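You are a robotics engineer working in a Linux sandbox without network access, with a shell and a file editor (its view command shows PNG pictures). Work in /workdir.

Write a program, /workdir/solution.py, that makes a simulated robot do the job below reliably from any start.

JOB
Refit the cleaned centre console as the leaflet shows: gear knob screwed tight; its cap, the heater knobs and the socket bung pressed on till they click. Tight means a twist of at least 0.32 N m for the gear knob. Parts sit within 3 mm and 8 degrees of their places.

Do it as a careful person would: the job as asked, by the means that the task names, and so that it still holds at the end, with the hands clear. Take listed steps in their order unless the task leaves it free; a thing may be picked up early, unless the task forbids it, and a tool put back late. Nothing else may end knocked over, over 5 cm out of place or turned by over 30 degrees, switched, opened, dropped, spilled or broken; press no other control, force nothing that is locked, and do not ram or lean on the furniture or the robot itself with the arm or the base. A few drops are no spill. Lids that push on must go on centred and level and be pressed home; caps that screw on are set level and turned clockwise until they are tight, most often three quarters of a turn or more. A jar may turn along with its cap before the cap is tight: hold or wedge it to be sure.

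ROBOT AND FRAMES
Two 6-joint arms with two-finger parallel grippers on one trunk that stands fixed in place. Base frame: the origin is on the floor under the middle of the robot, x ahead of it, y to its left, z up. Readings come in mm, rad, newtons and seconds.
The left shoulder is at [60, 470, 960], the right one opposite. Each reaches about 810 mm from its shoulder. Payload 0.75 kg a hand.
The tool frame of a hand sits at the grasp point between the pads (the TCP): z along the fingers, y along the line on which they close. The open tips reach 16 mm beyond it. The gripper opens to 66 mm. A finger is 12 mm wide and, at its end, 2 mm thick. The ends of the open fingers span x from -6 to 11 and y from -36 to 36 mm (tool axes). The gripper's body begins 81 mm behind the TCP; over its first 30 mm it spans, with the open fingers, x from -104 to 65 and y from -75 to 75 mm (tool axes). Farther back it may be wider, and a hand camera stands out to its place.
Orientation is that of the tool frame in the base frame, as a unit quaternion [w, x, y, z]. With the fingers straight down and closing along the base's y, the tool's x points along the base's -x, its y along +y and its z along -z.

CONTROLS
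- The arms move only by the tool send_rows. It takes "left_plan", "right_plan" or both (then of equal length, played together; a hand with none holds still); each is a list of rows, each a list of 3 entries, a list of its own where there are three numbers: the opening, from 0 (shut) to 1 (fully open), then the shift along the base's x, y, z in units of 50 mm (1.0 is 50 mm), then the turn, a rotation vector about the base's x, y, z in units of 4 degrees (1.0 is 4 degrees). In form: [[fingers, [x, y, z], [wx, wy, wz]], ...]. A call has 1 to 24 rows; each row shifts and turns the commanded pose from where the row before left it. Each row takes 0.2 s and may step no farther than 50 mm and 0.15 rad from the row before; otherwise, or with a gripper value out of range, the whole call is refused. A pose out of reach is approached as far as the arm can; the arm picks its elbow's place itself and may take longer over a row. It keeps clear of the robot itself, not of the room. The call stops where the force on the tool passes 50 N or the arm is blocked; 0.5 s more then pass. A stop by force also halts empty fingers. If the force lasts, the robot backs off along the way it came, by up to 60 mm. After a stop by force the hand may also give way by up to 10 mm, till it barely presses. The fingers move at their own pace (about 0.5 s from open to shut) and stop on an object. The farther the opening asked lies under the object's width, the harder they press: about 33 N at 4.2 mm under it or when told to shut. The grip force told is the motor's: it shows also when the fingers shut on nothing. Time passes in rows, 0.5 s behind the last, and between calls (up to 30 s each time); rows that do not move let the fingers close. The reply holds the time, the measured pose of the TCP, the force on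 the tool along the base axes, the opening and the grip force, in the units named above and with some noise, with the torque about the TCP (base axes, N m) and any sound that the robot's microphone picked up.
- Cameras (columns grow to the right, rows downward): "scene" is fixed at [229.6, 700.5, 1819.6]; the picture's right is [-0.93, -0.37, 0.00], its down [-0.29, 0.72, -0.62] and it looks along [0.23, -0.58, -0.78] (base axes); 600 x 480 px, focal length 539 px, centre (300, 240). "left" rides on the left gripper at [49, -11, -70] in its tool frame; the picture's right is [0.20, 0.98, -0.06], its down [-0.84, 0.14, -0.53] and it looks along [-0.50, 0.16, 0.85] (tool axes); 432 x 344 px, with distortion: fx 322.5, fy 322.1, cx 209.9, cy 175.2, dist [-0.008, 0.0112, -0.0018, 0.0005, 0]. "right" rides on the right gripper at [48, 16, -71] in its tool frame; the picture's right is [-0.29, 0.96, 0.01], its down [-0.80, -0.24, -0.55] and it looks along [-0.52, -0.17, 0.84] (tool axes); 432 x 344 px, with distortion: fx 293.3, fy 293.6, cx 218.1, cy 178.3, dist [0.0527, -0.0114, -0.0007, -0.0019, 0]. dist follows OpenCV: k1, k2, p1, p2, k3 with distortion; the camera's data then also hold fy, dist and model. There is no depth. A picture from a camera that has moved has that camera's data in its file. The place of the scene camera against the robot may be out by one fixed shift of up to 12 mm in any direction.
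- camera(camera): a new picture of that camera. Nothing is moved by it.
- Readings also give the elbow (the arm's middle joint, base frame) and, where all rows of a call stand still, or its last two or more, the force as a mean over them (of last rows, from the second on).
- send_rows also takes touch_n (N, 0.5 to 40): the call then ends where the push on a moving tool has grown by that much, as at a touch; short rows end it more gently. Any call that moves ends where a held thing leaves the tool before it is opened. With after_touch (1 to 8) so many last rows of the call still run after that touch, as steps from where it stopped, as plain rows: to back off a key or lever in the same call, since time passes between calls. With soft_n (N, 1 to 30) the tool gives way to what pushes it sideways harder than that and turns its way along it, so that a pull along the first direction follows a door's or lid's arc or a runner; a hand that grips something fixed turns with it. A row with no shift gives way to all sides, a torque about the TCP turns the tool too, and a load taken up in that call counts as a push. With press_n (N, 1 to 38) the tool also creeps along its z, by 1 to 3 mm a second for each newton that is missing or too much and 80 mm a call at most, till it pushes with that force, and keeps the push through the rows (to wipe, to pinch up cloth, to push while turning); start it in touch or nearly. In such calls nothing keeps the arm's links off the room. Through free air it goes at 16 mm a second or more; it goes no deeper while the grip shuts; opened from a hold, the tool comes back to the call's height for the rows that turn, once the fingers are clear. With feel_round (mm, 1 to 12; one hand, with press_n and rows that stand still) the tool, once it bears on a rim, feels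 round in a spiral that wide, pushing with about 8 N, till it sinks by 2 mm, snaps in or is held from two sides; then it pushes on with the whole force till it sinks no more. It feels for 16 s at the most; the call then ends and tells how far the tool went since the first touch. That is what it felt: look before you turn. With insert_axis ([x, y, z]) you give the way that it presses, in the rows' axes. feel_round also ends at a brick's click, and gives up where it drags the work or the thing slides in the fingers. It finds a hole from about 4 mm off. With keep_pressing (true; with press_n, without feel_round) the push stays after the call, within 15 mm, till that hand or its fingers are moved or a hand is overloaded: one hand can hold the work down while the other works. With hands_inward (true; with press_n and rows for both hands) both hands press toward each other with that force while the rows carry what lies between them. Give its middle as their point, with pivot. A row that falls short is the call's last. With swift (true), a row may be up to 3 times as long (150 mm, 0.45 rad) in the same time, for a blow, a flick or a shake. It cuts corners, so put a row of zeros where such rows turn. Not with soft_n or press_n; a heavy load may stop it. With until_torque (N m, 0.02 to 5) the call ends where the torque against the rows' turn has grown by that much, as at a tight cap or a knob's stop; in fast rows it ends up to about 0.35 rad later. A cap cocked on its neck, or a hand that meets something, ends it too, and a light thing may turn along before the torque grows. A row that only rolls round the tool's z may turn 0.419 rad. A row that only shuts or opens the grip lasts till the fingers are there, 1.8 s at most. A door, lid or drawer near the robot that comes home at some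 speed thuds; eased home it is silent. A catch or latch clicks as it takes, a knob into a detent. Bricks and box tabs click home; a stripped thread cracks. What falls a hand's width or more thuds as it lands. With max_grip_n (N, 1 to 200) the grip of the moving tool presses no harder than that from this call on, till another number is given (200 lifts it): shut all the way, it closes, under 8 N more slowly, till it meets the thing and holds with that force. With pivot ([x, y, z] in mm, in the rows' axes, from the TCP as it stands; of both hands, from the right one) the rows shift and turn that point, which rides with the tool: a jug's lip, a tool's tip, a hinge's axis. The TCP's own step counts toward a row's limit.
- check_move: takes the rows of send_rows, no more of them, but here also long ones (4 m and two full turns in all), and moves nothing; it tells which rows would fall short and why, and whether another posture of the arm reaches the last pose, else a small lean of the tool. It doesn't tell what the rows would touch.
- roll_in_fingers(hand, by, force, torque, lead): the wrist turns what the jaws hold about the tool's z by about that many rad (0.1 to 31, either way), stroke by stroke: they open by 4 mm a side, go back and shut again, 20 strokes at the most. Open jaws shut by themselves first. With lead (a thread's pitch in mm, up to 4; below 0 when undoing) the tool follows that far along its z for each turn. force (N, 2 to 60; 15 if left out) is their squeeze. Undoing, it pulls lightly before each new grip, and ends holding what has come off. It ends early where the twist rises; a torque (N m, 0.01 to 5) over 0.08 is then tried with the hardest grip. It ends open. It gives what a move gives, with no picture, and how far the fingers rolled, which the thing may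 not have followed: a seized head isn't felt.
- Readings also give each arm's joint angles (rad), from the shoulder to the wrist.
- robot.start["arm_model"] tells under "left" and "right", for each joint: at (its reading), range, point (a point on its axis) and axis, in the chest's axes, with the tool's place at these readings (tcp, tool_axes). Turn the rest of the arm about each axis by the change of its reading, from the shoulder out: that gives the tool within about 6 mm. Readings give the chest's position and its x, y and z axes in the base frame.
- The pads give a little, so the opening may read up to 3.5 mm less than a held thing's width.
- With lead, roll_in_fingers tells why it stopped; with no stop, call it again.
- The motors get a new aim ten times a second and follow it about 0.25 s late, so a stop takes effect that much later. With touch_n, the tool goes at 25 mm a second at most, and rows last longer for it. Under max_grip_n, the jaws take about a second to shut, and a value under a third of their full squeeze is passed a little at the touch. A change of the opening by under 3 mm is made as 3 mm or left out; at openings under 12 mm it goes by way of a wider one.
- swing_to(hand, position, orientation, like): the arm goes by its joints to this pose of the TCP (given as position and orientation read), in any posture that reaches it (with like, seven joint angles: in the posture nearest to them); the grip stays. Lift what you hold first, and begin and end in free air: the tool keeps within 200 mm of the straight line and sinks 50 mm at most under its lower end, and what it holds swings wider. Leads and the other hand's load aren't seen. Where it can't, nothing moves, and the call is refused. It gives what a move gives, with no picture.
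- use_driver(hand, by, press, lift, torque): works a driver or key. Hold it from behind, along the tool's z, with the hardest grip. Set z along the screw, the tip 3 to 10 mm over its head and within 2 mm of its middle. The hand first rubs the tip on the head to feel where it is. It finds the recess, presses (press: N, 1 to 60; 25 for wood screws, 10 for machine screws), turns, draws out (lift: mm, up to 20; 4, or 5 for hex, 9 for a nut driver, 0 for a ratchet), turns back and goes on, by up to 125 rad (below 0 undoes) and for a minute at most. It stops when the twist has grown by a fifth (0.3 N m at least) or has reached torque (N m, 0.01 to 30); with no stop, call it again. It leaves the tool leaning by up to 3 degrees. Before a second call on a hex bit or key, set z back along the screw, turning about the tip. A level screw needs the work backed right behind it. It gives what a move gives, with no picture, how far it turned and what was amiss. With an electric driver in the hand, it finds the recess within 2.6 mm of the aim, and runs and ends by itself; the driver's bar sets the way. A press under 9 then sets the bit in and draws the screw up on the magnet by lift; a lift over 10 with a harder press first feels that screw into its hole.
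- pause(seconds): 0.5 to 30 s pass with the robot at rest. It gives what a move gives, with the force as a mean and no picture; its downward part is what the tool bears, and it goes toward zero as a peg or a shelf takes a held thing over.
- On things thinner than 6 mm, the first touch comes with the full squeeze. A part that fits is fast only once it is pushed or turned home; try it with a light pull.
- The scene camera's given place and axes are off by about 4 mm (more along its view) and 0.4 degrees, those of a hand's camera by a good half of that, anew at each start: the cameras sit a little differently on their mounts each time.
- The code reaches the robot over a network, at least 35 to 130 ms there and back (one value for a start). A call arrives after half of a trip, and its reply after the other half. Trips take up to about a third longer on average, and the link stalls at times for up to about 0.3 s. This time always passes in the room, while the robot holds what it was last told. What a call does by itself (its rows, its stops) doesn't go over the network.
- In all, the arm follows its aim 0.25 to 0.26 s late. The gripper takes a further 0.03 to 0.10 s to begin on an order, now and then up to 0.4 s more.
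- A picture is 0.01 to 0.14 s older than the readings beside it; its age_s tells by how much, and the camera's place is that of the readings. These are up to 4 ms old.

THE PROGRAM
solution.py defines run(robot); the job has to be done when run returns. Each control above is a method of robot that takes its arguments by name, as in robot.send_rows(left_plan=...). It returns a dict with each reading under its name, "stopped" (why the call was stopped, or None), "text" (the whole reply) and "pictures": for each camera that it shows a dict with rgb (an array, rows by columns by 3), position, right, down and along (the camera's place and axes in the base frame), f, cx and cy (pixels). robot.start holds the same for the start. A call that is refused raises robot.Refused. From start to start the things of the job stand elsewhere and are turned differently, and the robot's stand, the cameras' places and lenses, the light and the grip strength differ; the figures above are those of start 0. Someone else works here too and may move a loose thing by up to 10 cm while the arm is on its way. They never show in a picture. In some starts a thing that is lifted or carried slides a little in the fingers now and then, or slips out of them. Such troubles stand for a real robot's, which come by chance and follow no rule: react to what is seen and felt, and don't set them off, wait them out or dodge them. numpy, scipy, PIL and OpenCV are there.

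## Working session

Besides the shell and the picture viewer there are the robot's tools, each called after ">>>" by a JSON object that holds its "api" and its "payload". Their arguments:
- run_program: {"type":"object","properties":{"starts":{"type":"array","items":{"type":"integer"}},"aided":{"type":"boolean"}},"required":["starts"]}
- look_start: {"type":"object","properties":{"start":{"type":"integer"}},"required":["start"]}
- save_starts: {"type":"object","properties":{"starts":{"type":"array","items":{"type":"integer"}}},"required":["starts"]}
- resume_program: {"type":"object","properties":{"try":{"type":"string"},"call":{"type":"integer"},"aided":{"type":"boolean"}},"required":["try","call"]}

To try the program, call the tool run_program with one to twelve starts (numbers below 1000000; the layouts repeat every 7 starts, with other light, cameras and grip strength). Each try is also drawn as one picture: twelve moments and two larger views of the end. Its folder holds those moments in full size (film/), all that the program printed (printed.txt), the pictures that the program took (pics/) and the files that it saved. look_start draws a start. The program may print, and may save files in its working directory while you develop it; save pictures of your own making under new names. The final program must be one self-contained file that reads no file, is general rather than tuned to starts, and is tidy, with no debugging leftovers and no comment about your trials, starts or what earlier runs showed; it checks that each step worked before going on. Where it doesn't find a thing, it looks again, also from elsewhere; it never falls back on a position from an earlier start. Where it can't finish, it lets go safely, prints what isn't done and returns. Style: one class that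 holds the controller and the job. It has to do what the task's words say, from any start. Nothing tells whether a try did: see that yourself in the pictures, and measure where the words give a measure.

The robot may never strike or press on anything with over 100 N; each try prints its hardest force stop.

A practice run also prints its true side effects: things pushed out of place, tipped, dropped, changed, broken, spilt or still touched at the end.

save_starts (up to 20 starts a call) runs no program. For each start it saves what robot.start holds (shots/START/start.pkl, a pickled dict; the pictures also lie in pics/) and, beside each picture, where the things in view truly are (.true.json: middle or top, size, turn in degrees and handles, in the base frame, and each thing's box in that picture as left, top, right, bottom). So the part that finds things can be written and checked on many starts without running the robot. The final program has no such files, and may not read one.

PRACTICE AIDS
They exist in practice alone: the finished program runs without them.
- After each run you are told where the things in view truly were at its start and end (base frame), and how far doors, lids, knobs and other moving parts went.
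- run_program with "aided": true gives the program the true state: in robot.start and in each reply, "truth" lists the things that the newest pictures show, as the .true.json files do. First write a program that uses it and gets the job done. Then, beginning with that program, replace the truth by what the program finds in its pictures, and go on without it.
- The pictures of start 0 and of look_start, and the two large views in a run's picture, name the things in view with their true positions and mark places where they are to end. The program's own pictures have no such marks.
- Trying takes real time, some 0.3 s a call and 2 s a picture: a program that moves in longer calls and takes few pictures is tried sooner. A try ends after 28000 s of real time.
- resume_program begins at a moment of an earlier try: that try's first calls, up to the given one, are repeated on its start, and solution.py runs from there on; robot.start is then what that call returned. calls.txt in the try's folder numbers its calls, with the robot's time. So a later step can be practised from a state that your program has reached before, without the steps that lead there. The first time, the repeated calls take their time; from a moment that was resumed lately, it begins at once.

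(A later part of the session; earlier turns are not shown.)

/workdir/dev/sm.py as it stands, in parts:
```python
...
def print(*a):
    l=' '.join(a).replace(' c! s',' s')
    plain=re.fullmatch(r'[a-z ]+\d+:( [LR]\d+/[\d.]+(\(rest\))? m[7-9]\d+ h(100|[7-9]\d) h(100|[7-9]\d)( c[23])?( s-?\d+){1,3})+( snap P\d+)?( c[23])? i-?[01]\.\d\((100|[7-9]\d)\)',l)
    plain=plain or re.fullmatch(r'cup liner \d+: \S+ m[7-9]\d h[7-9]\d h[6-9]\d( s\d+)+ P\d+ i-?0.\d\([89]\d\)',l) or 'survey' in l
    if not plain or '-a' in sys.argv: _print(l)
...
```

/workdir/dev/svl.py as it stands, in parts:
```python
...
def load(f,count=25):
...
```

>>> {"api": "run_program", "payload": {"starts": [3101,3102,3103,3104,3105,3106,3107,3108,3109,3110,3111,3112], "aided": false}}

```text
start 3101: the program ran to its end; ended at 1522 s after 1148 calls; force stops 0; side effects: none; picture: runs/058_start3101/film.png
truly, at the start (base frame, mm): centre console middle [547.0, -70.0, 805.0], turned -80.0 degrees; red switch middle [545.0, 271.0, 755.0], turned -105.0 degrees; blue switch middle [446.0, 196.0, 755.0], turned -82.0 degrees; yellow switch middle [451.0, 373.0, 755.0], turned -102.0 degrees; orange switch middle [515.0, 212.0, 755.0], turned -132.0 degrees; green switch middle [519.0, 332.0, 755.0], turned -91.0 degrees; white switch middle [487.0, 259.0, 755.0], turned -85.0 degrees; cup liner middle [488.0, -359.0, 767.0], turned -78.0 degrees; cup liner middle [411.0, -478.0, 767.0], turned -82.0 degrees; coin holder middle [538.0, -497.0, 757.0], turned -74.0 degrees; gear gaiter middle [605.0, -371.0, 771.0], turned -100.0 degrees; gaiter collar middle [746.0, 319.0, 747.0], turned -89.0 degrees; gear knob middle [731.0, -341.0, 766.0], turned -93.0 degrees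; knob cap middle [705.0, -502.0, 749.0], turned -100.0 degrees; heater knob middle [642.0, 216.0, 752.0], turned -97.0 degrees; heater knob middle [620.0, 314.0, 752.0], turned -83.0 degrees
truly, at the end (base frame, mm): centre console middle [547.0, -70.0, 805.0], turned -80.0 degrees; red switch middle [481.0, 41.0, 789.0], turned -80.0 degrees; blue switch middle [526.0, 48.0, 789.0], turned -80.0 degrees; yellow switch middle [570.0, 56.0, 789.0], turned -80.0 degrees; orange switch middle [510.0, -122.0, 789.0], turned -80.0 degrees; green switch middle [555.0, -114.0, 789.0], turned -80.0 degrees; white switch middle [599.0, -106.0, 789.0], turned -80.0 degrees; cup liner middle [526.0, -188.0, 777.0], turned -63.0 degrees; cup liner middle [606.0, -175.0, 777.0], turned 9.0 degrees; coin holder middle [579.0, -251.0, 788.0], turned -80.0 degrees; gear gaiter middle [540.0, -32.0, 813.0], turned -80.0 degrees; gaiter collar middle [540.0, -33.0, 847.0], turned -118.0 degrees; gear knob middle [540.0, -33.0, 877.0], turned -174.0 degrees; knob cap middle [540.0, -33.0, 904.0], turned -55.0 degrees; heater knob middle [568.0, 118.0, 801.0], turned -111.0 degrees; heater knob middle [462.0, 99.0, 801.0], turned -117.0 degrees

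start 3102: the program ran to its end; ended at 1352 s after 1007 calls; force stops 0; side effects: none; picture: runs/058_start3102/film.png
truly, at the start (base frame, mm): centre console middle [504.0, -127.0, 789.0], turned -76.0 degrees; red switch middle [351.0, 226.0, 743.0], turned -100.0 degrees; blue switch middle [277.0, 12.0, 743.0], turned -88.0 degrees; yellow switch middle [360.0, 342.0, 743.0], turned -91.0 degrees; orange switch middle [253.0, 59.0, 743.0], turned -126.0 degrees; green switch middle [316.0, 84.0, 743.0], turned -124.0 degrees; white switch middle [307.0, 281.0, 743.0], turned -97.0 degrees; cup liner middle [373.0, -375.0, 754.0], turned -84.0 degrees; cup liner middle [423.0, -473.0, 754.0], turned -51.0 degrees; coin holder middle [608.0, -531.0, 744.0], turned -64.0 degrees; gear gaiter middle [548.0, -406.0, 757.0], turned -70.0 degrees; gaiter collar middle [599.0, 325.0, 735.0], turned -51.0 degrees; gear knob middle [723.0, -258.0, 753.0], turned -103.0 degrees; knob cap middle [722.0, -393.0, 738.0], turned -93.0 degrees; heater knob middle [429.0, 133.0, 740.0], turned -87.0 degrees; heater knob middle [446.0, 207.0, 740.0], turned -114.0 degrees
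truly, at the end (base frame, mm): centre console middle [505.0, -128.0, 789.0], turned -77.0 degrees; red switch middle [440.0, -31.0, 774.0], turned -77.0 degrees; blue switch middle [480.0, -21.0, 774.0], turned -77.0 degrees; yellow switch middle [521.0, -12.0, 774.0], turned -77.0 degrees; orange switch middle [475.0, -178.0, 774.0], turned -77.0 degrees; green switch middle [515.0, -168.0, 774.0], turned -77.0 degrees; white switch middle [555.0, -159.0, 774.0], turned -77.0 degrees; cup liner middle [493.0, -237.0, 763.0], turned -69.0 degrees; cup liner middle [565.0, -221.0, 763.0], turned -22.0 degrees; coin holder middle [545.0, -290.0, 773.0], turned -77.0 degrees; gear gaiter middle [498.0, -95.0, 795.0], turned -77.0 degrees; gaiter collar middle [498.0, -95.0, 827.0], turned -5.0 degrees; gear knob middle [497.0, -95.0, 854.0], turned 40.0 degrees; knob cap middle [497.0, -95.0, 879.0], turned -63.0 degrees; heater knob middle [420.0, 21.0, 785.0], turned -87.0 degrees; heater knob middle [515.0, 44.0, 785.0], turned -175.0 degrees

start 3103: the program ran to its end; ended at 1574 s after 1182 calls; force stops 0; side effects: none; picture: runs/058_start3103/film.png
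truly, at the start (base frame, mm): centre console middle [584.0, -61.0, 803.0], turned -88.0 degrees; red switch middle [415.0, 225.0, 755.0], turned -100.0 degrees; blue switch middle [364.0, 31.0, 755.0], turned -50.0 degrees; white switch middle [478.0, 332.0, 755.0], turned -52.0 degrees; orange switch middle [317.0, 90.0, 755.0], turned -109.0 degrees; yellow switch middle [420.0, 319.0, 755.0], turned -87.0 degrees; green switch middle [309.0, 242.0, 755.0], turned -79.0 degrees; cup liner middle [477.0, -387.0, 766.0], turned -85.0 degrees; cup liner middle [543.0, -533.0, 766.0], turned -80.0 degrees; coin holder middle [662.0, -495.0, 756.0], turned -74.0 degrees; gear gaiter middle [602.0, -405.0, 769.0], turned -73.0 degrees; gaiter collar middle [681.0, 296.0, 746.0], turned -103.0 degrees; gear knob middle [743.0, -304.0, 765.0], turned -68.0 degrees; knob cap middle [673.0, -346.0, 749.0], turned -90.0 degrees; heater knob middle [557.0, 239.0, 751.0], turned -44.0 degrees; heater knob middle [475.0, 240.0, 751.0], turned -80.0 degrees
truly, at the end (base frame, mm): centre console middle [588.0, -63.0, 803.0], turned -88.0 degrees; red switch middle [539.0, 54.0, 787.0], turned -88.0 degrees; blue switch middle [583.0, 56.0, 787.0], turned -88.0 degrees; white switch middle [628.0, 57.0, 787.0], turned -88.0 degrees; orange switch middle [545.0, -109.0, 787.0], turned -88.0 degrees; yellow switch middle [589.0, -107.0, 787.0], turned -88.0 degrees; green switch middle [633.0, -106.0, 787.0], turned -88.0 degrees; cup liner middle [552.0, -175.0, 776.0], turned -69.0 degrees; cup liner middle [632.0, -172.0, 776.0], turned 25.0 degrees; coin holder middle [594.0, -242.0, 786.0], turned -88.0 degrees; gear gaiter middle [586.0, -26.0, 811.0], turned -88.0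 degrees; gaiter collar middle [586.0, -26.0, 844.0], turned -91.0 degrees; gear knob middle [586.0, -26.0, 874.0], turned -175.0 degrees; knob cap middle [586.0, -26.0, 901.0], turned -106.0 degrees; heater knob middle [635.0, 116.0, 799.0], turned 16.0 degrees; heater knob middle [529.0, 113.0, 799.0], turned -95.0 degrees

start 3104: the program ran to its end; ended at 1897 s after 1383 calls; force stops 0; side effects: none; picture: runs/058_start3104/film.png
truly, at the start (base frame, mm): centre console middle [522.0, -181.0, 791.0], turned -97.0 degrees; red switch middle [495.0, 214.0, 748.0], turned -105.0 degrees; blue switch middle [420.0, 96.0, 748.0], turned -105.0 degrees; green switch middle [418.0, 150.0, 748.0], turned -90.0 degrees; orange switch middle [513.0, 101.0, 748.0], turned -92.0 degrees; yellow switch middle [481.0, 318.0, 748.0], turned -94.0 degrees; white switch middle [617.0, 313.0, 748.0], turned -129.0 degrees; cup liner middle [369.0, -329.0, 758.0], turned -71.0 degrees; cup liner middle [361.0, -418.0, 758.0], turned -81.0 degrees; coin holder middle [512.0, -556.0, 749.0], turned -101.0 degrees; gear gaiter middle [470.0, -457.0, 761.0], turned -87.0 degrees; gaiter collar middle [740.0, 256.0, 740.0], turned -99.0 degrees; gear knob middle [625.0, -442.0, 757.0], turned -112.0 degrees; knob cap middle [726.0, -423.0, 742.0], turned -79.0 degrees; heater knob middle [550.0, 194.0, 745.0], turned -93.0 degrees; heater knob middle [550.0, 248.0, 745.0], turned -77.0 degrees
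truly, at the end (base frame, mm): centre console middle [518.0, -185.0, 791.0], turned -97.0 degrees; red switch middle [493.0, -75.0, 777.0], turned -97.0 degrees; blue switch middle [531.0, -80.0, 777.0], turned -97.0 degrees; green switch middle [571.0, -85.0, 777.0], turned -97.0 degrees; orange switch middle [474.0, -219.0, 777.0], turned -97.0 degrees; yellow switch middle [513.0, -224.0, 777.0], turned -97.0 degrees; cup liner middle [470.0, -279.0, 767.0], turned -71.0 degrees; cup liner middle [541.0, -288.0, 767.0], turned -67.0 degrees; coin holder middle [499.0, -344.0, 776.0], turned -97.0 degrees; gear gaiter middle [523.0, -152.0, 798.0], turned -97.0 degrees; gaiter collar middle [523.0, -152.0, 828.0], turned -99.0 degrees; gear knob middle [522.0, -152.0, 855.0], turned 155.0 degrees; knob cap middle [522.0, -152.0, 878.0], turned -33.0 degrees; heater knob middle [585.0, -33.0, 788.0], turned -170.0 degrees; heater knob middle [492.0, -22.0, 787.0], turned -143.0 degrees; socket bung middle [538.0, -27.0, 777.0], turned -131.0 degrees

start 3105: the program ran to its end; ended at 970 s after 502 calls; force stops 0; side effects: console yellow on the floor; console yellow was dropped, not set down; picture: runs/058_start3105/film.png
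truly, at the start (base frame, mm): centre console middle [521.0, -13.0, 800.0], turned -101.0 degrees; red switch middle [483.0, 301.0, 755.0], turned -80.0 degrees; blue switch middle [365.0, 231.0, 755.0], turned -118.0 degrees; green switch middle [384.0, 312.0, 755.0], turned -123.0 degrees; orange switch middle [415.0, 217.0, 755.0], turned -96.0 degrees; white switch middle [503.0, 344.0, 755.0], turned -81.0 degrees; yellow switch middle [414.0, 414.0, 755.0], turned -79.0 degrees; cup liner middle [493.0, -314.0, 766.0], turned -74.0 degrees; cup liner middle [506.0, -438.0, 766.0], turned -46.0 degrees; coin holder middle [619.0, -435.0, 756.0], turned -90.0 degrees; gear gaiter middle [587.0, -311.0, 769.0], turned -81.0 degrees; gaiter collar middle [647.0, 392.0, 747.0], turned -94.0 degrees; gear knob middle [686.0, -283.0, 765.0], turned -115.0 degrees; knob cap middle [675.0, -363.0, 750.0], turned -101.0 degrees; heater knob middle [678.0, 161.0, 752.0], turned -48.0 degrees; heater knob middle [586.0, 262.0, 752.0], turned -66.0 degrees
truly, at the end (base frame, mm): centre console middle [523.0, -14.0, 800.0], turned -101.0 degrees; red switch middle [503.0, 101.0, 785.0], turned -101.0 degrees; blue switch middle [543.0, 93.0, 785.0], turned -101.0 degrees; green switch middle [583.0, 84.0, 785.0], turned -101.0 degrees; orange switch middle [415.0, 217.0, 755.0], turned -96.0 degrees; white switch middle [503.0, 344.0, 755.0], turned -81.0 degrees; cup liner middle [493.0, -314.0, 766.0], turned -74.0 degrees; cup liner middle [506.0, -438.0, 766.0], turned -46.0 degrees; coin holder middle [619.0, -435.0, 756.0], turned -90.0 degrees; gear gaiter middle [587.0, -311.0, 769.0], turned -81.0 degrees; gaiter collar middle [647.0, 392.0, 747.0],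 turned -94.0 degrees; gear knob middle [686.0, -283.0, 765.0], turned -115.0 degrees; knob cap middle [675.0, -363.0, 750.0], turned -101.0 degrees; heater knob middle [678.0, 161.0, 752.0], turned -48.0 degrees; heater knob middle [586.0, 262.0, 752.0], turned -66.0 degrees; socket bung middle [748.0, 216.0, 757.0], turned -64.0 degrees
Stopped because no hand can take the yellow switch where it lies. Not fitted: yellow switch, white switch, orange switch, socket bung, heater knob, heater knob, cup liner, cup liner, coin holder, gaiter, collar, gear knob, knob cap.

start 3106: the program ran to its end; ended at 1407 s after 1100 calls; force stops 0; side effects: none; picture: runs/058_start3106/film.png
truly, at the start (base frame, mm): centre console middle [497.0, -20.0, 805.0], turned -91.0 degrees; red switch middle [423.0, 317.0, 761.0], turned -93.0 degrees; blue switch middle [360.0, 195.0, 761.0], turned -85.0 degrees; green switch middle [377.0, 373.0, 761.0], turned -73.0 degrees; orange switch middle [449.0, 256.0, 761.0], turned -83.0 degrees; white switch middle [461.0, 412.0, 761.0], turned -102.0 degrees; yellow switch middle [384.0, 453.0, 761.0], turned -110.0 degrees; cup liner middle [435.0, -297.0, 771.0], turned -97.0 degrees; cup liner middle [437.0, -403.0, 771.0], turned -79.0 degrees; coin holder middle [589.0, -416.0, 762.0], turned -103.0 degrees; gear gaiter middle [558.0, -323.0, 774.0], turned -76.0 degrees; gaiter collar middle [619.0, 451.0, 753.0], turned -57.0 degrees; gear knob middle [665.0, -291.0, 770.0], turned -88.0 degrees; knob cap middle [733.0, -366.0, 755.0], turned -99.0 degrees; heater knob middle [541.0, 326.0, 758.0], turned -88.0 degrees; heater knob middle [541.0, 407.0, 758.0], turned -66.0 degrees
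truly, at the end (base frame, mm): centre console middle [497.0, -20.0, 805.0], turned -91.0 degrees; red switch middle [459.0, 89.0, 791.0], turned -91.0 degrees; blue switch middle [499.0, 88.0, 791.0], turned -91.0 degrees; green switch middle [540.0, 87.0, 791.0], turned -91.0 degrees; orange switch middle [456.0, -60.0, 791.0], turned -91.0 degrees; white switch middle [497.0, -61.0, 791.0], turned -90.0 degrees; yellow switch middle [537.0, -62.0, 791.0], turned -91.0 degrees; cup liner middle [459.0, -121.0, 780.0], turned -81.0 degrees; cup liner middle [532.0, -123.0, 781.0], turned -49.0 degrees; coin holder middle [495.0, -185.0, 790.0], turned -91.0 degrees; gear gaiter middle [497.0, 14.0, 812.0], turned -91.0 degrees; gaiter collar middle [498.0, 13.0, 843.0], turned -152.0 degrees; gear knob middle [498.0, 14.0, 870.0], turned -133.0 degrees; knob cap middle [498.0, 14.0, 895.0], turned -52.0 degrees; heater knob middle [451.0, 144.0, 802.0], turned -104.0 degrees; heater knob middle [548.0, 142.0, 802.0], turned -96.0 degrees

start 3107: the program ran to its end; ended at 1580 s after 1227 calls; force stops 0; side effects: none; picture: runs/058_start3107/film.png
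truly, at the start (base frame, mm): centre console middle [533.0, -30.0, 785.0], turned -69.0 degrees; red switch middle [468.0, 206.0, 742.0], turned -73.0 degrees; blue switch middle [380.0, 196.0, 742.0], turned -72.0 degrees; green switch middle [403.0, 279.0, 742.0], turned -90.0 degrees; orange switch middle [320.0, 217.0, 742.0], turned -73.0 degrees; white switch middle [280.0, 336.0, 742.0], turned -113.0 degrees; cup liner middle [410.0, -238.0, 753.0], turned -56.0 degrees; cup liner middle [479.0, -333.0, 753.0], turned -49.0 degrees; coin holder middle [572.0, -411.0, 743.0], turned -46.0 degrees; gear gaiter middle [572.0, -288.0, 755.0], turned -58.0 degrees; gaiter collar middle [668.0, 382.0, 735.0], turned -70.0 degrees; gear knob middle [675.0, -252.0, 752.0], turned -99.0 degrees; knob cap middle [744.0, -391.0, 737.0], turned -107.0 degrees; heater knob middle [523.0, 309.0, 740.0], turned -83.0 degrees; heater knob middle [570.0, 346.0, 740.0], turned -102.0 degrees; socket bung middle [645.0, 319.0, 744.0], turned -99.0 degrees
truly, at the end (base frame, mm): centre console middle [538.0, -28.0, 785.0], turned -68.0 degrees; red switch middle [463.0, 54.0, 771.0], turned -68.0 degrees; blue switch middle [499.0, 69.0, 771.0], turned -68.0 degrees; green switch middle [535.0, 83.0, 771.0], turned -68.0 degrees; orange switch middle [517.0, -79.0, 771.0], turned -68.0 degrees; white switch middle [553.0, -64.0, 771.0], turned -68.0 degrees; yellow switch middle [589.0, -49.0, 771.0], turned -68.0 degrees; cup liner middle [608.0, -105.0, 763.0], turned -131.0 degrees; cup liner middle [542.0, -132.0, 762.0], turned -33.0 degrees; coin holder middle [598.0, -174.0, 770.0], turned -68.0 degrees; gear gaiter middle [526.0, 3.0, 792.0], turned -68.0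 degrees; gaiter collar middle [526.0, 2.0, 822.0], turned -79.0 degrees; gear knob middle [526.0, 2.0, 848.0], turned 79.0 degrees; knob cap middle [526.0, 2.0, 871.0], turned -70.0 degrees; heater knob middle [436.0, 100.0, 782.0], turned -97.0 degrees; heater knob middle [523.0, 135.0, 782.0], turned -115.0 degrees

start 3108: the program ran to its end; ended at 1549 s after 1203 calls; force stops 0; side effects: none; picture: runs/058_start3108/film.png
truly, at the start (base frame, mm): centre console middle [547.0, -70.0, 805.0], turned -80.0 degrees; red switch middle [545.0, 271.0, 755.0], turned -105.0 degrees; blue switch middle [446.0, 196.0, 755.0], turned -82.0 degrees; yellow switch middle [451.0, 373.0, 755.0], turned -102.0 degrees; orange switch middle [515.0, 212.0, 755.0], turned -132.0 degrees; green switch middle [519.0, 332.0, 755.0], turned -91.0 degrees; white switch middle [487.0, 259.0, 755.0], turned -85.0 degrees; cup liner middle [488.0, -359.0, 767.0], turned -78.0 degrees; cup liner middle [411.0, -478.0, 767.0], turned -82.0 degrees; coin holder middle [538.0, -497.0, 757.0], turned -74.0 degrees; gear gaiter middle [605.0, -371.0, 771.0], turned -100.0 degrees; gaiter collar middle [746.0, 319.0, 747.0], turned -89.0 degrees; gear knob middle [731.0, -341.0, 766.0], turned -93.0 degrees; knob cap middle [705.0, -502.0, 749.0], turned -100.0 degrees; heater knob middle [642.0, 216.0, 752.0], turned -97.0 degrees; heater knob middle [620.0, 314.0, 752.0], turned -83.0 degrees
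truly, at the end (base frame, mm): centre console middle [548.0, -70.0, 805.0], turned -80.0 degrees; red switch middle [483.0, 41.0, 789.0], turned -80.0 degrees; blue switch middle [528.0, 49.0, 789.0], turned -80.0 degrees; yellow switch middle [572.0, 57.0, 789.0], turned -80.0 degrees; orange switch middle [511.0, -121.0, 789.0], turned -80.0 degrees; green switch middle [556.0, -114.0, 789.0], turned -80.0 degrees; white switch middle [600.0, -106.0, 789.0], turned -80.0 degrees; cup liner middle [527.0, -188.0, 777.0], turned -62.0 degrees; cup liner middle [608.0, -174.0, 777.0], turned 9.0 degrees; coin holder middle [580.0, -250.0, 788.0], turned -80.0 degrees; gear gaiter middle [542.0, -32.0, 813.0], turned -80.0 degrees; gaiter collar middle [542.0, -33.0, 847.0], turned -119.0 degrees; gear knob middle [541.0, -32.0, 877.0], turned -173.0 degrees; knob cap middle [541.0, -32.0, 904.0], turned -40.0 degrees; heater knob middle [570.0, 118.0, 801.0], turned -112.0 degrees; heater knob middle [464.0, 100.0, 801.0], turned -113.0 degrees

start 3109: the program ran to its end; ended at 1363 s after 1073 calls; force stops 0; side effects: none; picture: runs/058_start3109/film.png
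truly, at the start (base frame, mm): centre console middle [504.0, -127.0, 789.0], turned -76.0 degrees; red switch middle [351.0, 226.0, 743.0], turned -100.0 degrees; blue switch middle [277.0, 12.0, 743.0], turned -88.0 degrees; yellow switch middle [360.0, 342.0, 743.0], turned -91.0 degrees; orange switch middle [253.0, 59.0, 743.0], turned -126.0 degrees; green switch middle [316.0, 84.0, 743.0], turned -124.0 degrees; white switch middle [307.0, 281.0, 743.0], turned -97.0 degrees; cup liner middle [373.0, -375.0, 754.0], turned -84.0 degrees; cup liner middle [423.0, -473.0, 754.0], turned -51.0 degrees; coin holder middle [608.0, -531.0, 744.0], turned -64.0 degrees; gear gaiter middle [548.0, -406.0, 757.0], turned -70.0 degrees; gaiter collar middle [599.0, 325.0, 735.0], turned -51.0 degrees; gear knob middle [723.0, -258.0, 753.0], turned -103.0 degrees; knob cap middle [722.0, -393.0, 738.0], turned -93.0 degrees; heater knob middle [429.0, 133.0, 740.0], turned -87.0 degrees; heater knob middle [446.0, 207.0, 740.0], turned -114.0 degrees
truly, at the end (base frame, mm): centre console middle [504.0, -128.0, 789.0], turned -76.0 degrees; red switch middle [438.0, -31.0, 774.0], turned -76.0 degrees; blue switch middle [478.0, -20.0, 774.0], turned -76.0 degrees; yellow switch middle [518.0, -12.0, 774.0], turned -76.0 degrees; orange switch middle [474.0, -178.0, 774.0], turned -76.0 degrees; green switch middle [514.0, -168.0, 774.0], turned -76.0 degrees; white switch middle [553.0, -158.0, 774.0], turned -76.0 degrees; cup liner middle [492.0, -237.0, 764.0], turned -69.0 degrees; cup liner middle [565.0, -220.0, 763.0], turned -21.0 degrees; coin holder middle [544.0, -289.0, 773.0], turned -76.0 degrees; gear gaiter middle [496.0, -94.0, 795.0], turned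 -77.0 degrees; gaiter collar middle [496.0, -95.0, 827.0], turned -6.0 degrees; gear knob middle [496.0, -95.0, 854.0], turned 41.0 degrees; knob cap middle [496.0, -95.0, 879.0], turned -64.0 degrees; heater knob middle [513.0, 44.0, 785.0], turned -118.0 degrees; heater knob middle [417.0, 21.0, 785.0], turned -130.0 degrees

start 3110: the program ran to its end; ended at 1447 s after 1190 calls; force stops 0; side effects: none; picture: runs/058_start3110/film.png
truly, at the start (base frame, mm): centre console middle [584.0, -61.0, 803.0], turned -88.0 degrees; red switch middle [415.0, 225.0, 755.0], turned -100.0 degrees; blue switch middle [364.0, 31.0, 755.0], turned -50.0 degrees; white switch middle [478.0, 332.0, 755.0], turned -52.0 degrees; orange switch middle [317.0, 90.0, 755.0], turned -109.0 degrees; yellow switch middle [420.0, 319.0, 755.0], turned -87.0 degrees; green switch middle [309.0, 242.0, 755.0], turned -79.0 degrees; cup liner middle [477.0, -387.0, 766.0], turned -85.0 degrees; cup liner middle [543.0, -533.0, 766.0], turned -80.0 degrees; coin holder middle [662.0, -495.0, 756.0], turned -74.0 degrees; gear gaiter middle [602.0, -405.0, 769.0], turned -73.0 degrees; gaiter collar middle [681.0, 296.0, 746.0], turned -103.0 degrees; gear knob middle [743.0, -304.0, 765.0], turned -68.0 degrees; knob cap middle [673.0, -346.0, 749.0], turned -90.0 degrees; heater knob middle [557.0, 239.0, 751.0], turned -44.0 degrees; heater knob middle [475.0, 240.0, 751.0], turned -80.0 degrees
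truly, at the end (base frame, mm): centre console middle [586.0, -62.0, 803.0], turned -88.0 degrees; red switch middle [538.0, 55.0, 787.0], turned -88.0 degrees; blue switch middle [582.0, 57.0, 787.0], turned -88.0 degrees; white switch middle [626.0, 58.0, 787.0], turned -88.0 degrees; orange switch middle [543.0, -107.0, 787.0], turned -88.0 degrees; yellow switch middle [587.0, -106.0, 787.0], turned -88.0 degrees; green switch middle [631.0, -105.0, 787.0], turned -88.0 degrees; cup liner middle [549.0, -174.0, 776.0], turned -69.0 degrees; cup liner middle [630.0, -171.0, 776.0], turned 25.0 degrees; coin holder middle [590.0, -241.0, 786.0], turned -88.0 degrees; gear gaiter middle [585.0, -24.0, 811.0], turned -88.0 degrees; gaiter collar middle [584.0, -25.0, 844.0], turned -88.0 degrees; gear knob middle [584.0, -25.0, 874.0], turned -175.0 degrees; knob cap middle [584.0, -25.0, 901.0], turned -105.0 degrees; heater knob middle [633.0, 117.0, 799.0], turned 16.0 degrees; heater knob middle [527.0, 114.0, 799.0], turned -95.0 degrees

start 3111: the program ran to its end; ended at 1742 s after 1310 calls; force stops 0; side effects: none; picture: runs/058_start3111/film.png
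truly, at the start (base frame, mm): centre console middle [522.0, -181.0, 791.0], turned -97.0 degrees; red switch middle [495.0, 214.0, 748.0], turned -105.0 degrees; blue switch middle [420.0, 96.0, 748.0], turned -105.0 degrees; green switch middle [418.0, 150.0, 748.0], turned -90.0 degrees; orange switch middle [513.0, 100.0, 748.0], turned -92.0 degrees; yellow switch middle [481.0, 318.0, 748.0], turned -94.0 degrees; white switch middle [617.0, 313.0, 748.0], turned -129.0 degrees; cup liner middle [369.0, -329.0, 758.0], turned -71.0 degrees; cup liner middle [361.0, -419.0, 758.0], turned -81.0 degrees; coin holder middle [512.0, -556.0, 749.0], turned -101.0 degrees; gear gaiter middle [470.0, -457.0, 761.0], turned -87.0 degrees; gaiter collar middle [740.0, 256.0, 740.0], turned -99.0 degrees; gear knob middle [625.0, -442.0, 757.0], turned -112.0 degrees; knob cap middle [726.0, -423.0, 742.0], turned -79.0 degrees; heater knob middle [550.0, 194.0, 745.0], turned -93.0 degrees; heater knob middle [550.0, 248.0, 745.0], turned -77.0 degrees
truly, at the end (base frame, mm): centre console middle [513.0, -188.0, 791.0], turned -99.0 degrees; red switch middle [491.0, -77.0, 777.0], turned -99.0 degrees; blue switch middle [530.0, -83.0, 777.0], turned -99.0 degrees; green switch middle [569.0, -90.0, 777.0], turned -99.0 degrees; orange switch middle [467.0, -221.0, 777.0], turned -99.0 degrees; yellow switch middle [507.0, -227.0, 777.0], turned -99.0 degrees; white switch middle [546.0, -234.0, 777.0], turned -99.0 degrees; cup liner middle [462.0, -280.0, 767.0], turned -73.0 degrees; cup liner middle [532.0, -292.0, 768.0], turned -69.0 degrees; coin holder middle [488.0, -347.0, 776.0], turned -99.0 degrees; gear gaiter middle [518.0, -155.0, 798.0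], turned -100.0 degrees; gaiter collar middle [519.0, -155.0, 828.0], turned -101.0 degrees; gear knob middle [518.0, -155.0, 855.0], turned 137.0 degrees; knob cap middle [518.0, -155.0, 878.0], turned -36.0 degrees; heater knob middle [585.0, -39.0, 788.0], turned -154.0 degrees; heater knob middle [492.0, -23.0, 788.0], turned -155.0 degrees

start 3112: the program ran to its end; ended at 1589 s after 1268 calls; force stops 0; side effects: none; picture: runs/058_start3112/film.png
truly, at the start (base frame, mm): centre console middle [521.0, -13.0, 800.0], turned -101.0 degrees; red switch middle [483.0, 301.0, 755.0], turned -80.0 degrees; blue switch middle [365.0, 231.0, 755.0], turned -118.0 degrees; green switch middle [384.0, 312.0, 755.0], turned -123.0 degrees; orange switch middle [415.0, 217.0, 755.0], turned -96.0 degrees; white switch middle [503.0, 344.0, 755.0], turned -81.0 degrees; yellow switch middle [414.0, 414.0, 755.0], turned -79.0 degrees; cup liner middle [493.0, -314.0, 766.0], turned -74.0 degrees; cup liner middle [506.0, -438.0, 766.0], turned -46.0 degrees; coin holder middle [619.0, -435.0, 756.0], turned -90.0 degrees; gear gaiter middle [587.0, -311.0, 769.0], turned -81.0 degrees; gaiter collar middle [647.0, 392.0, 747.0], turned -94.0 degrees; gear knob middle [686.0, -283.0, 765.0], turned -115.0 degrees; knob cap middle [675.0, -363.0, 750.0], turned -101.0 degrees; heater knob middle [678.0, 161.0, 752.0], turned -48.0 degrees; heater knob middle [586.0, 262.0, 752.0], turned -66.0 degrees
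truly, at the end (base frame, mm): centre console middle [522.0, -14.0, 800.0], turned -101.0 degrees; red switch middle [503.0, 100.0, 785.0], turned -101.0 degrees; blue switch middle [543.0, 92.0, 785.0], turned -101.0 degrees; green switch middle [582.0, 85.0, 785.0], turned -101.0 degrees; orange switch middle [474.0, -46.0, 785.0], turned -101.0 degrees; white switch middle [514.0, -54.0, 785.0], turned -101.0 degrees; yellow switch middle [554.0, -61.0, 785.0], turned -101.0 degrees; cup liner middle [538.0, -121.0, 774.0], turned -60.0 degrees; cup liner middle [466.0, -107.0, 775.0], turned -16.0 degrees; coin holder middle [490.0, -175.0, 784.0], turned -101.0 degrees; gear gaiter middle [529.0, 20.0, 806.0], turned -101.0 degrees; gaiter collar middle [529.0, 19.0, 837.0], turned -94.0 degrees; gear knob middle [528.0, 19.0, 864.0], turned 76.0 degrees; knob cap middle [528.0, 19.0, 889.0], turned -116.0 degrees; heater knob middle [601.0, 137.0, 796.0], turned -89.0 degrees; heater knob middle [506.0, 155.0, 796.0], turned -81.0 degrees
```

View /workdir/runs/058_start3105/film.png

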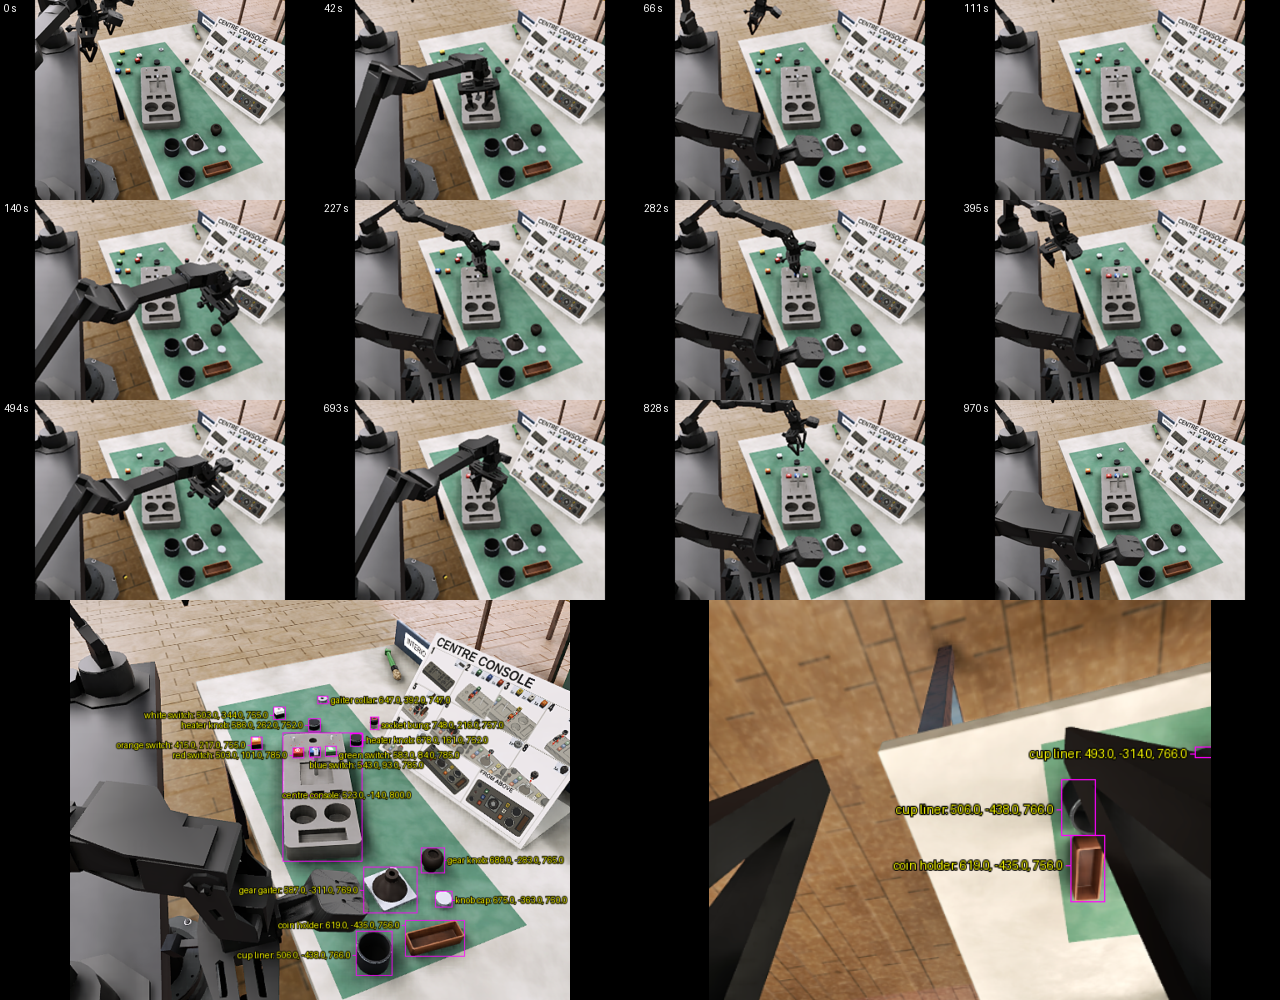

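```bash
cd /workdir; cp solution.py tmp/final_v13.py; ls runs/058_start3105/pics | grep png | sed 's/.png//' | tr '\n' ' '; echo; grep camera runs/058_start3105/calls.txt | awk '{printf "%s@%d ",$1,$2}'
```

```text
000_left 000_right 000_scene 004_scene 007_left 009_left 012_left 014_left 018_right 021_right 024_right 026_right 029_right 033_left 036_left 038_left 041_left 043_left 046_left 048_left 051_left 053_left 056_left 058_left 061_left 063_left 067_right 070_right 072_right 075_right 077_right 080_right 082_right 085_right 087_right 090_right 092_right 094_right 098_left 102_right 105_left 115_left 119_left 133_left 150_left 152_left 163_left 166_left 182_left 203_left 205_left 215_left 218_left 237_left 240_left 254_left 258_left 282_right 288_left 290_left 292_left 294_left 296_left 298_left 300_left 303_left 305_left 307_left 309_left 311_left 313_left 315_left 318_left 320_left 322_left 325_right 327_right 329_right 332_right 334_right 336_right 338_right 340_right 342_right 344_right 347_right 349_right 351_right 353_right 357_left 360_right 362_right 365_left 368_left 370_left 372_left 374_left 376_left 378_left 380_left 382_left 384_left 387_left 389_left 393_right 395_right 397_right 399_right 402_right 404_right 406_right 408_right 410_right 412_right 414_right 416_right 419_right 422_right 425_right 427_right 430_left 432_left 435_left 437_left 451_left 457_left 460_left 462_left 464_left 466_left 468_left 470_left 474_right 477_left 479_left 481_left 483_left 485_left 487_left 489_left 491_left 494_left 496_left 498_left 500_left 502_left 504_left 507_right 509_right 511_right 513_right 515_right 517_right 520_right 522_right 524_right 526_right 528_right 530_right 532_right 534_right 538_left 542_right 544_right 547_right 550_right 
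3@8 5@15 7@19 9@25 11@29 14@38 16@41 18@47 20@51 22@55 25@63 27@66 29@69 31@74 33@77 35@81 37@84 39@88 41@92 43@95 45@100 47@103 49@106 52@114 54@118 56@121 58@124 60@128 62@132 64@137 66@140 68@144 70@148 72@152 74@156 77@184 80@192 83@201 92@209 95@214 108@228 124@242 126@246 136@255 139@259 154@274 174@292 176@295 185@304 188@308 206@325 208@333 222@345 225@351 248@382 253@396 255@398 257@400 259@402 261@404 263@410 265@414 267@417 269@421 271@425 273@428 275@431 277@434 279@438 281@441 283@445 285@450 288@457 290@460 292@464 294@467 296@470 298@473 300@477 302@481 304@485 306@489 308@493 310@495 312@498 314@501 317@534 320@545 322@547 325@555 327@558 329@562 331@565 333@567 335@570 337@574 339@579 341@583 343@585 345@589 347@594 351@604 353@608 355@612 357@617 359@622 361@625 363@628 365@633 367@637 369@641 371@646 373@651 375@655 378@689 380@693 382@697 385@706 387@711 390@721 392@723 405@735 411@743 414@751 416@757 418@760 420@762 422@764 424@766 427@788 430@798 432@803 434@808 436@810 438@814 440@817 442@820 444@824 446@827 448@831 450@834 452@838 454@844 456@847 459@854 461@857 463@860 465@864 467@867 469@870 471@874 473@878 475@881 477@886 479@890 481@892 483@895 485@898 488@929 492@940 494@944 497@952 500@962 
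```

```bash
cd /workdir && python - <<'E'
import cv2, numpy as np, json
ns=['240_left','254_left','258_left','282_right','288_left','290_left']
ims=[]
for n in ns:
    im=cv2.imread(f'runs/058_start3105/pics/{n}.png'); im=(255*(im/255)**.8).astype('u1')[::-1,::-1].copy(); cv2.putText(im,n,(5,20),0,.6,(0,255,255),2); ims.append(im)
    j=json.load(open(f'runs/058_start3105/pics/{n}.json')); print(n, {k:j[k] for k in j if k in('position','along')})
cv2.imwrite('tmp/v.png',np.vstack([np.hstack(ims[i:i+3]) for i in range(0,6,3)]))
E
sed -n 220,254p runs/058_start3105/calls.txt | awk '{printf "%s@%s:%s ",$1,$2,substr($4,1,3)}'
```

```text
240_left {'position': [362.1, 394.0, 891.7], 'along': [0.5724, 0.214, -0.7916]}
254_left {'position': [375.5, 397.4, 863.9], 'along': [0.5632, 0.2145, -0.7981]}
258_left {'position': [298.0, 65.4, 854.4], 'along': [0.2832, -0.4961, -0.8208]}
282_right {'position': [212.0, 9.2, 856.8], 'along': [0.8371, 0.2321, -0.4954]}
288_left {'position': [269.6, 47.3, 1034.1], 'along': [0.3205, -0.2875, -0.9026]}
290_left {'position': [278.6, 98.9, 1034.3], 'along': [0.3147, -0.2222, -0.9228]}
220@344.1:sen 221@345.3:sen 222@345.4:cam 223@350.9:sen 224@351.9:sen 225@351.9:cam 226@352.8:sen 227@353.6:sen 228@354.4:sen 229@355.2:sen 230@356.0:sen 231@356.8:sen 232@357.6:sen 233@358.4:sen 234@359.2:sen 235@360.1:sen 236@360.9:sen 237@361.7:sen 238@362.5:sen 239@363.3:sen 240@364.1:sen 241@365.5:sen 242@366.9:sen 243@368.3:sen 244@373.8:sen 245@375.0:sen 246@380.4:sen 247@382.4:sen 248@382.5:cam 249@388.0:sen 250@389.8:sen 251@395.2:sen 252@396.2:sen 253@396.3:cam 254@398.5:sen 
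```

View /workdir/tmp/v.png

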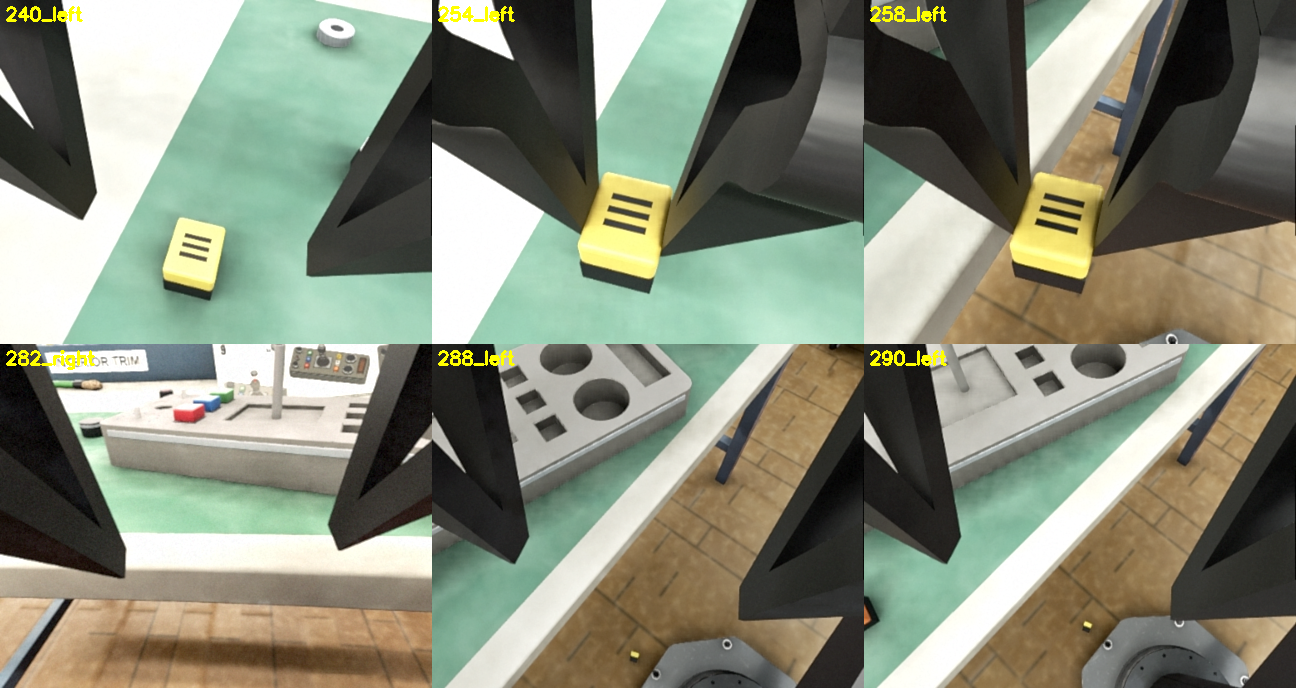

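```bash
cd /workdir && sed -n '/^def make_view/,/^def project/p;/^def margins/,/^def tint/p' src/c_vision.py; sed -n '/^def grid/,$p' src/a_math.py; grep -n "ground" src/*.py; python - <<'E'
import cv2, numpy as np, json,glob
fs=[f for f in sorted(glob.glob('runs/058_start3105/pics/0*.png')) if 33<=int(f.split('/')[-1][:3])<=98]
g={}
for h,n in (('left','009_left'),('right','021_right')):
    im=cv2.imread(f'runs/058_start3105/pics/{n}.png')[:,:,::-1]; g[h]=np.median(im[60:150,120:330].reshape(-1,3),0); print(g)
ims=[]
for f in fs:
    im=cv2.imread(f); soft=cv2.GaussianBlur(im[:,:,::-1].astype('f4'),(0,0),1); r,gr,b=np.moveaxis(soft/g[f.split('_')[-1][:-4]],2,0); bare=(gr>.5)&(gr>.88*np.maximum(r,b))
    im[bare]=im[bare]*.6+np.array([102,0,102]); im=cv2.resize(im[::-1,::-1],None,fx=.5,fy=.5); cv2.putText(im,f.split('/')[-1][:5],(5,15),0,.5,(0,255,255),1); ims.append(im)
ims+= [ims[0]*0]*(28-len(ims))
cv2.imwrite('tmp/v.png',np.vstack([np.hstack(ims[i:i+7]) for i in range(0,28,7)]))
E
```

```text
def make_view(picture):
    """A picture freed of its lens's distortion, with its stated pose and a mask of the pixels that may be used."""
    left, _, right = np.linalg.svd(np.array([picture["right"], picture["down"], picture["along"]], float).T)
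    pose = shift(*picture["position"])
    pose[:3, :3] = left @ right
    focal = np.array([picture["f"], picture.get("fy", picture["f"])], float)
    centre = np.array([picture["cx"], picture["cy"]], float) - 0.5
    matrix = np.array([[focal[0], 0, centre[0]], [0, focal[1], centre[1]], [0, 0, 1]])
    rgb = np.asarray(picture["rgb"], np.float32)
    source = cv2.initUndistortRectifyMap(matrix, np.array(picture.get("dist", np.zeros(5)), float), None, matrix,
                                         rgb.shape[1::-1], cv2.CV_32FC1)
    free = cv2.remap(np.ones(rgb.shape[:2], np.uint8), *source, cv2.INTER_NEAREST)
    rgb = np.clip(cv2.remap(rgb, *source, cv2.INTER_CUBIC, borderMode=cv2.BORDER_REPLICATE), 0, 255)
    return Record(rgb=rgb.astype(np.uint8), soft=cv2.GaussianBlur(rgb, (0, 0), 0.7), stated=pose, pose=pose, slopes={},
                  focal=focal, centre=centre, free=cv2.erode(free, np.ones((5, 5)), borderValue=0), range=np.inf)


def project(view, points):
def margins(view, places, masks):
    """For each mask, how many mm it reaches round each place; nought for those out of view."""
    points = carry(inverse(view.pose), places)
    where, size = cells(view, project(view, points)), points[:, 2] / view.focal[0] * (norm(points, axis=1) < view.range)
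    return np.array([cv2.distanceTransform(mask * view.free, cv2.DIST_L2, 3)[where] * size for mask in masks])


def busy(views, places, radius):
    """Which places show in some view, and in all of these have crossing edges within a radius."""
    shown, plain = np.zeros((2, len(places)), bool)
    for view in views:
        free, *calm = margins(view, places, [True, *(slope_maps(view, 2)[8:12] < 20)])
        shown |= free > 0
        plain |= np.maximum(calm[:2], calm[2:]).min(0) > radius
    return shown & ~plain


def tint(colours):
def grid(middle, half, pitch):
    """Level points in a rectangle round a middle."""
    x, y = np.meshgrid(*(np.arange(-reach, reach + 0.1, pitch) for reach in half))
    return np.column_stack([x.ravel(), y.ravel(), 0 * x.ravel()]) + middle


def depth_inside(area, points):
    """How far points lie inside the hull of an area's points, seen from above."""
    sides = ConvexHull(area[:, :2]).equations
    return -(points[:, :2] @ sides[:, :2].T + sides[:, 2]).max(1)


src/k_control.py:17:        self.ground = np.empty((0, 3))
src/k_control.py:82:        """The pose of a part that rests on the ground with some tilt, its middle over the origin."""
src/m_plan.py:74:        spots = spots[depth_inside(self.ground, spots) > norm(part.kind.half) * self.scale + 10]
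src/n_survey.py:120:        self.ground = np.unique(np.vstack([self.ground, places[margins(view, places, [bare])[0] > 10]]), axis=0)
src/n_survey.py:180:        deck, depth = deck[block_distances(self.obstacles(), deck + 6 * UP) > 5], depth_inside(self.ground, bench)
{'left': array([177., 174., 165.])}
{'left': array([177., 174., 165.]), 'right': array([138., 130., 118.])}
```

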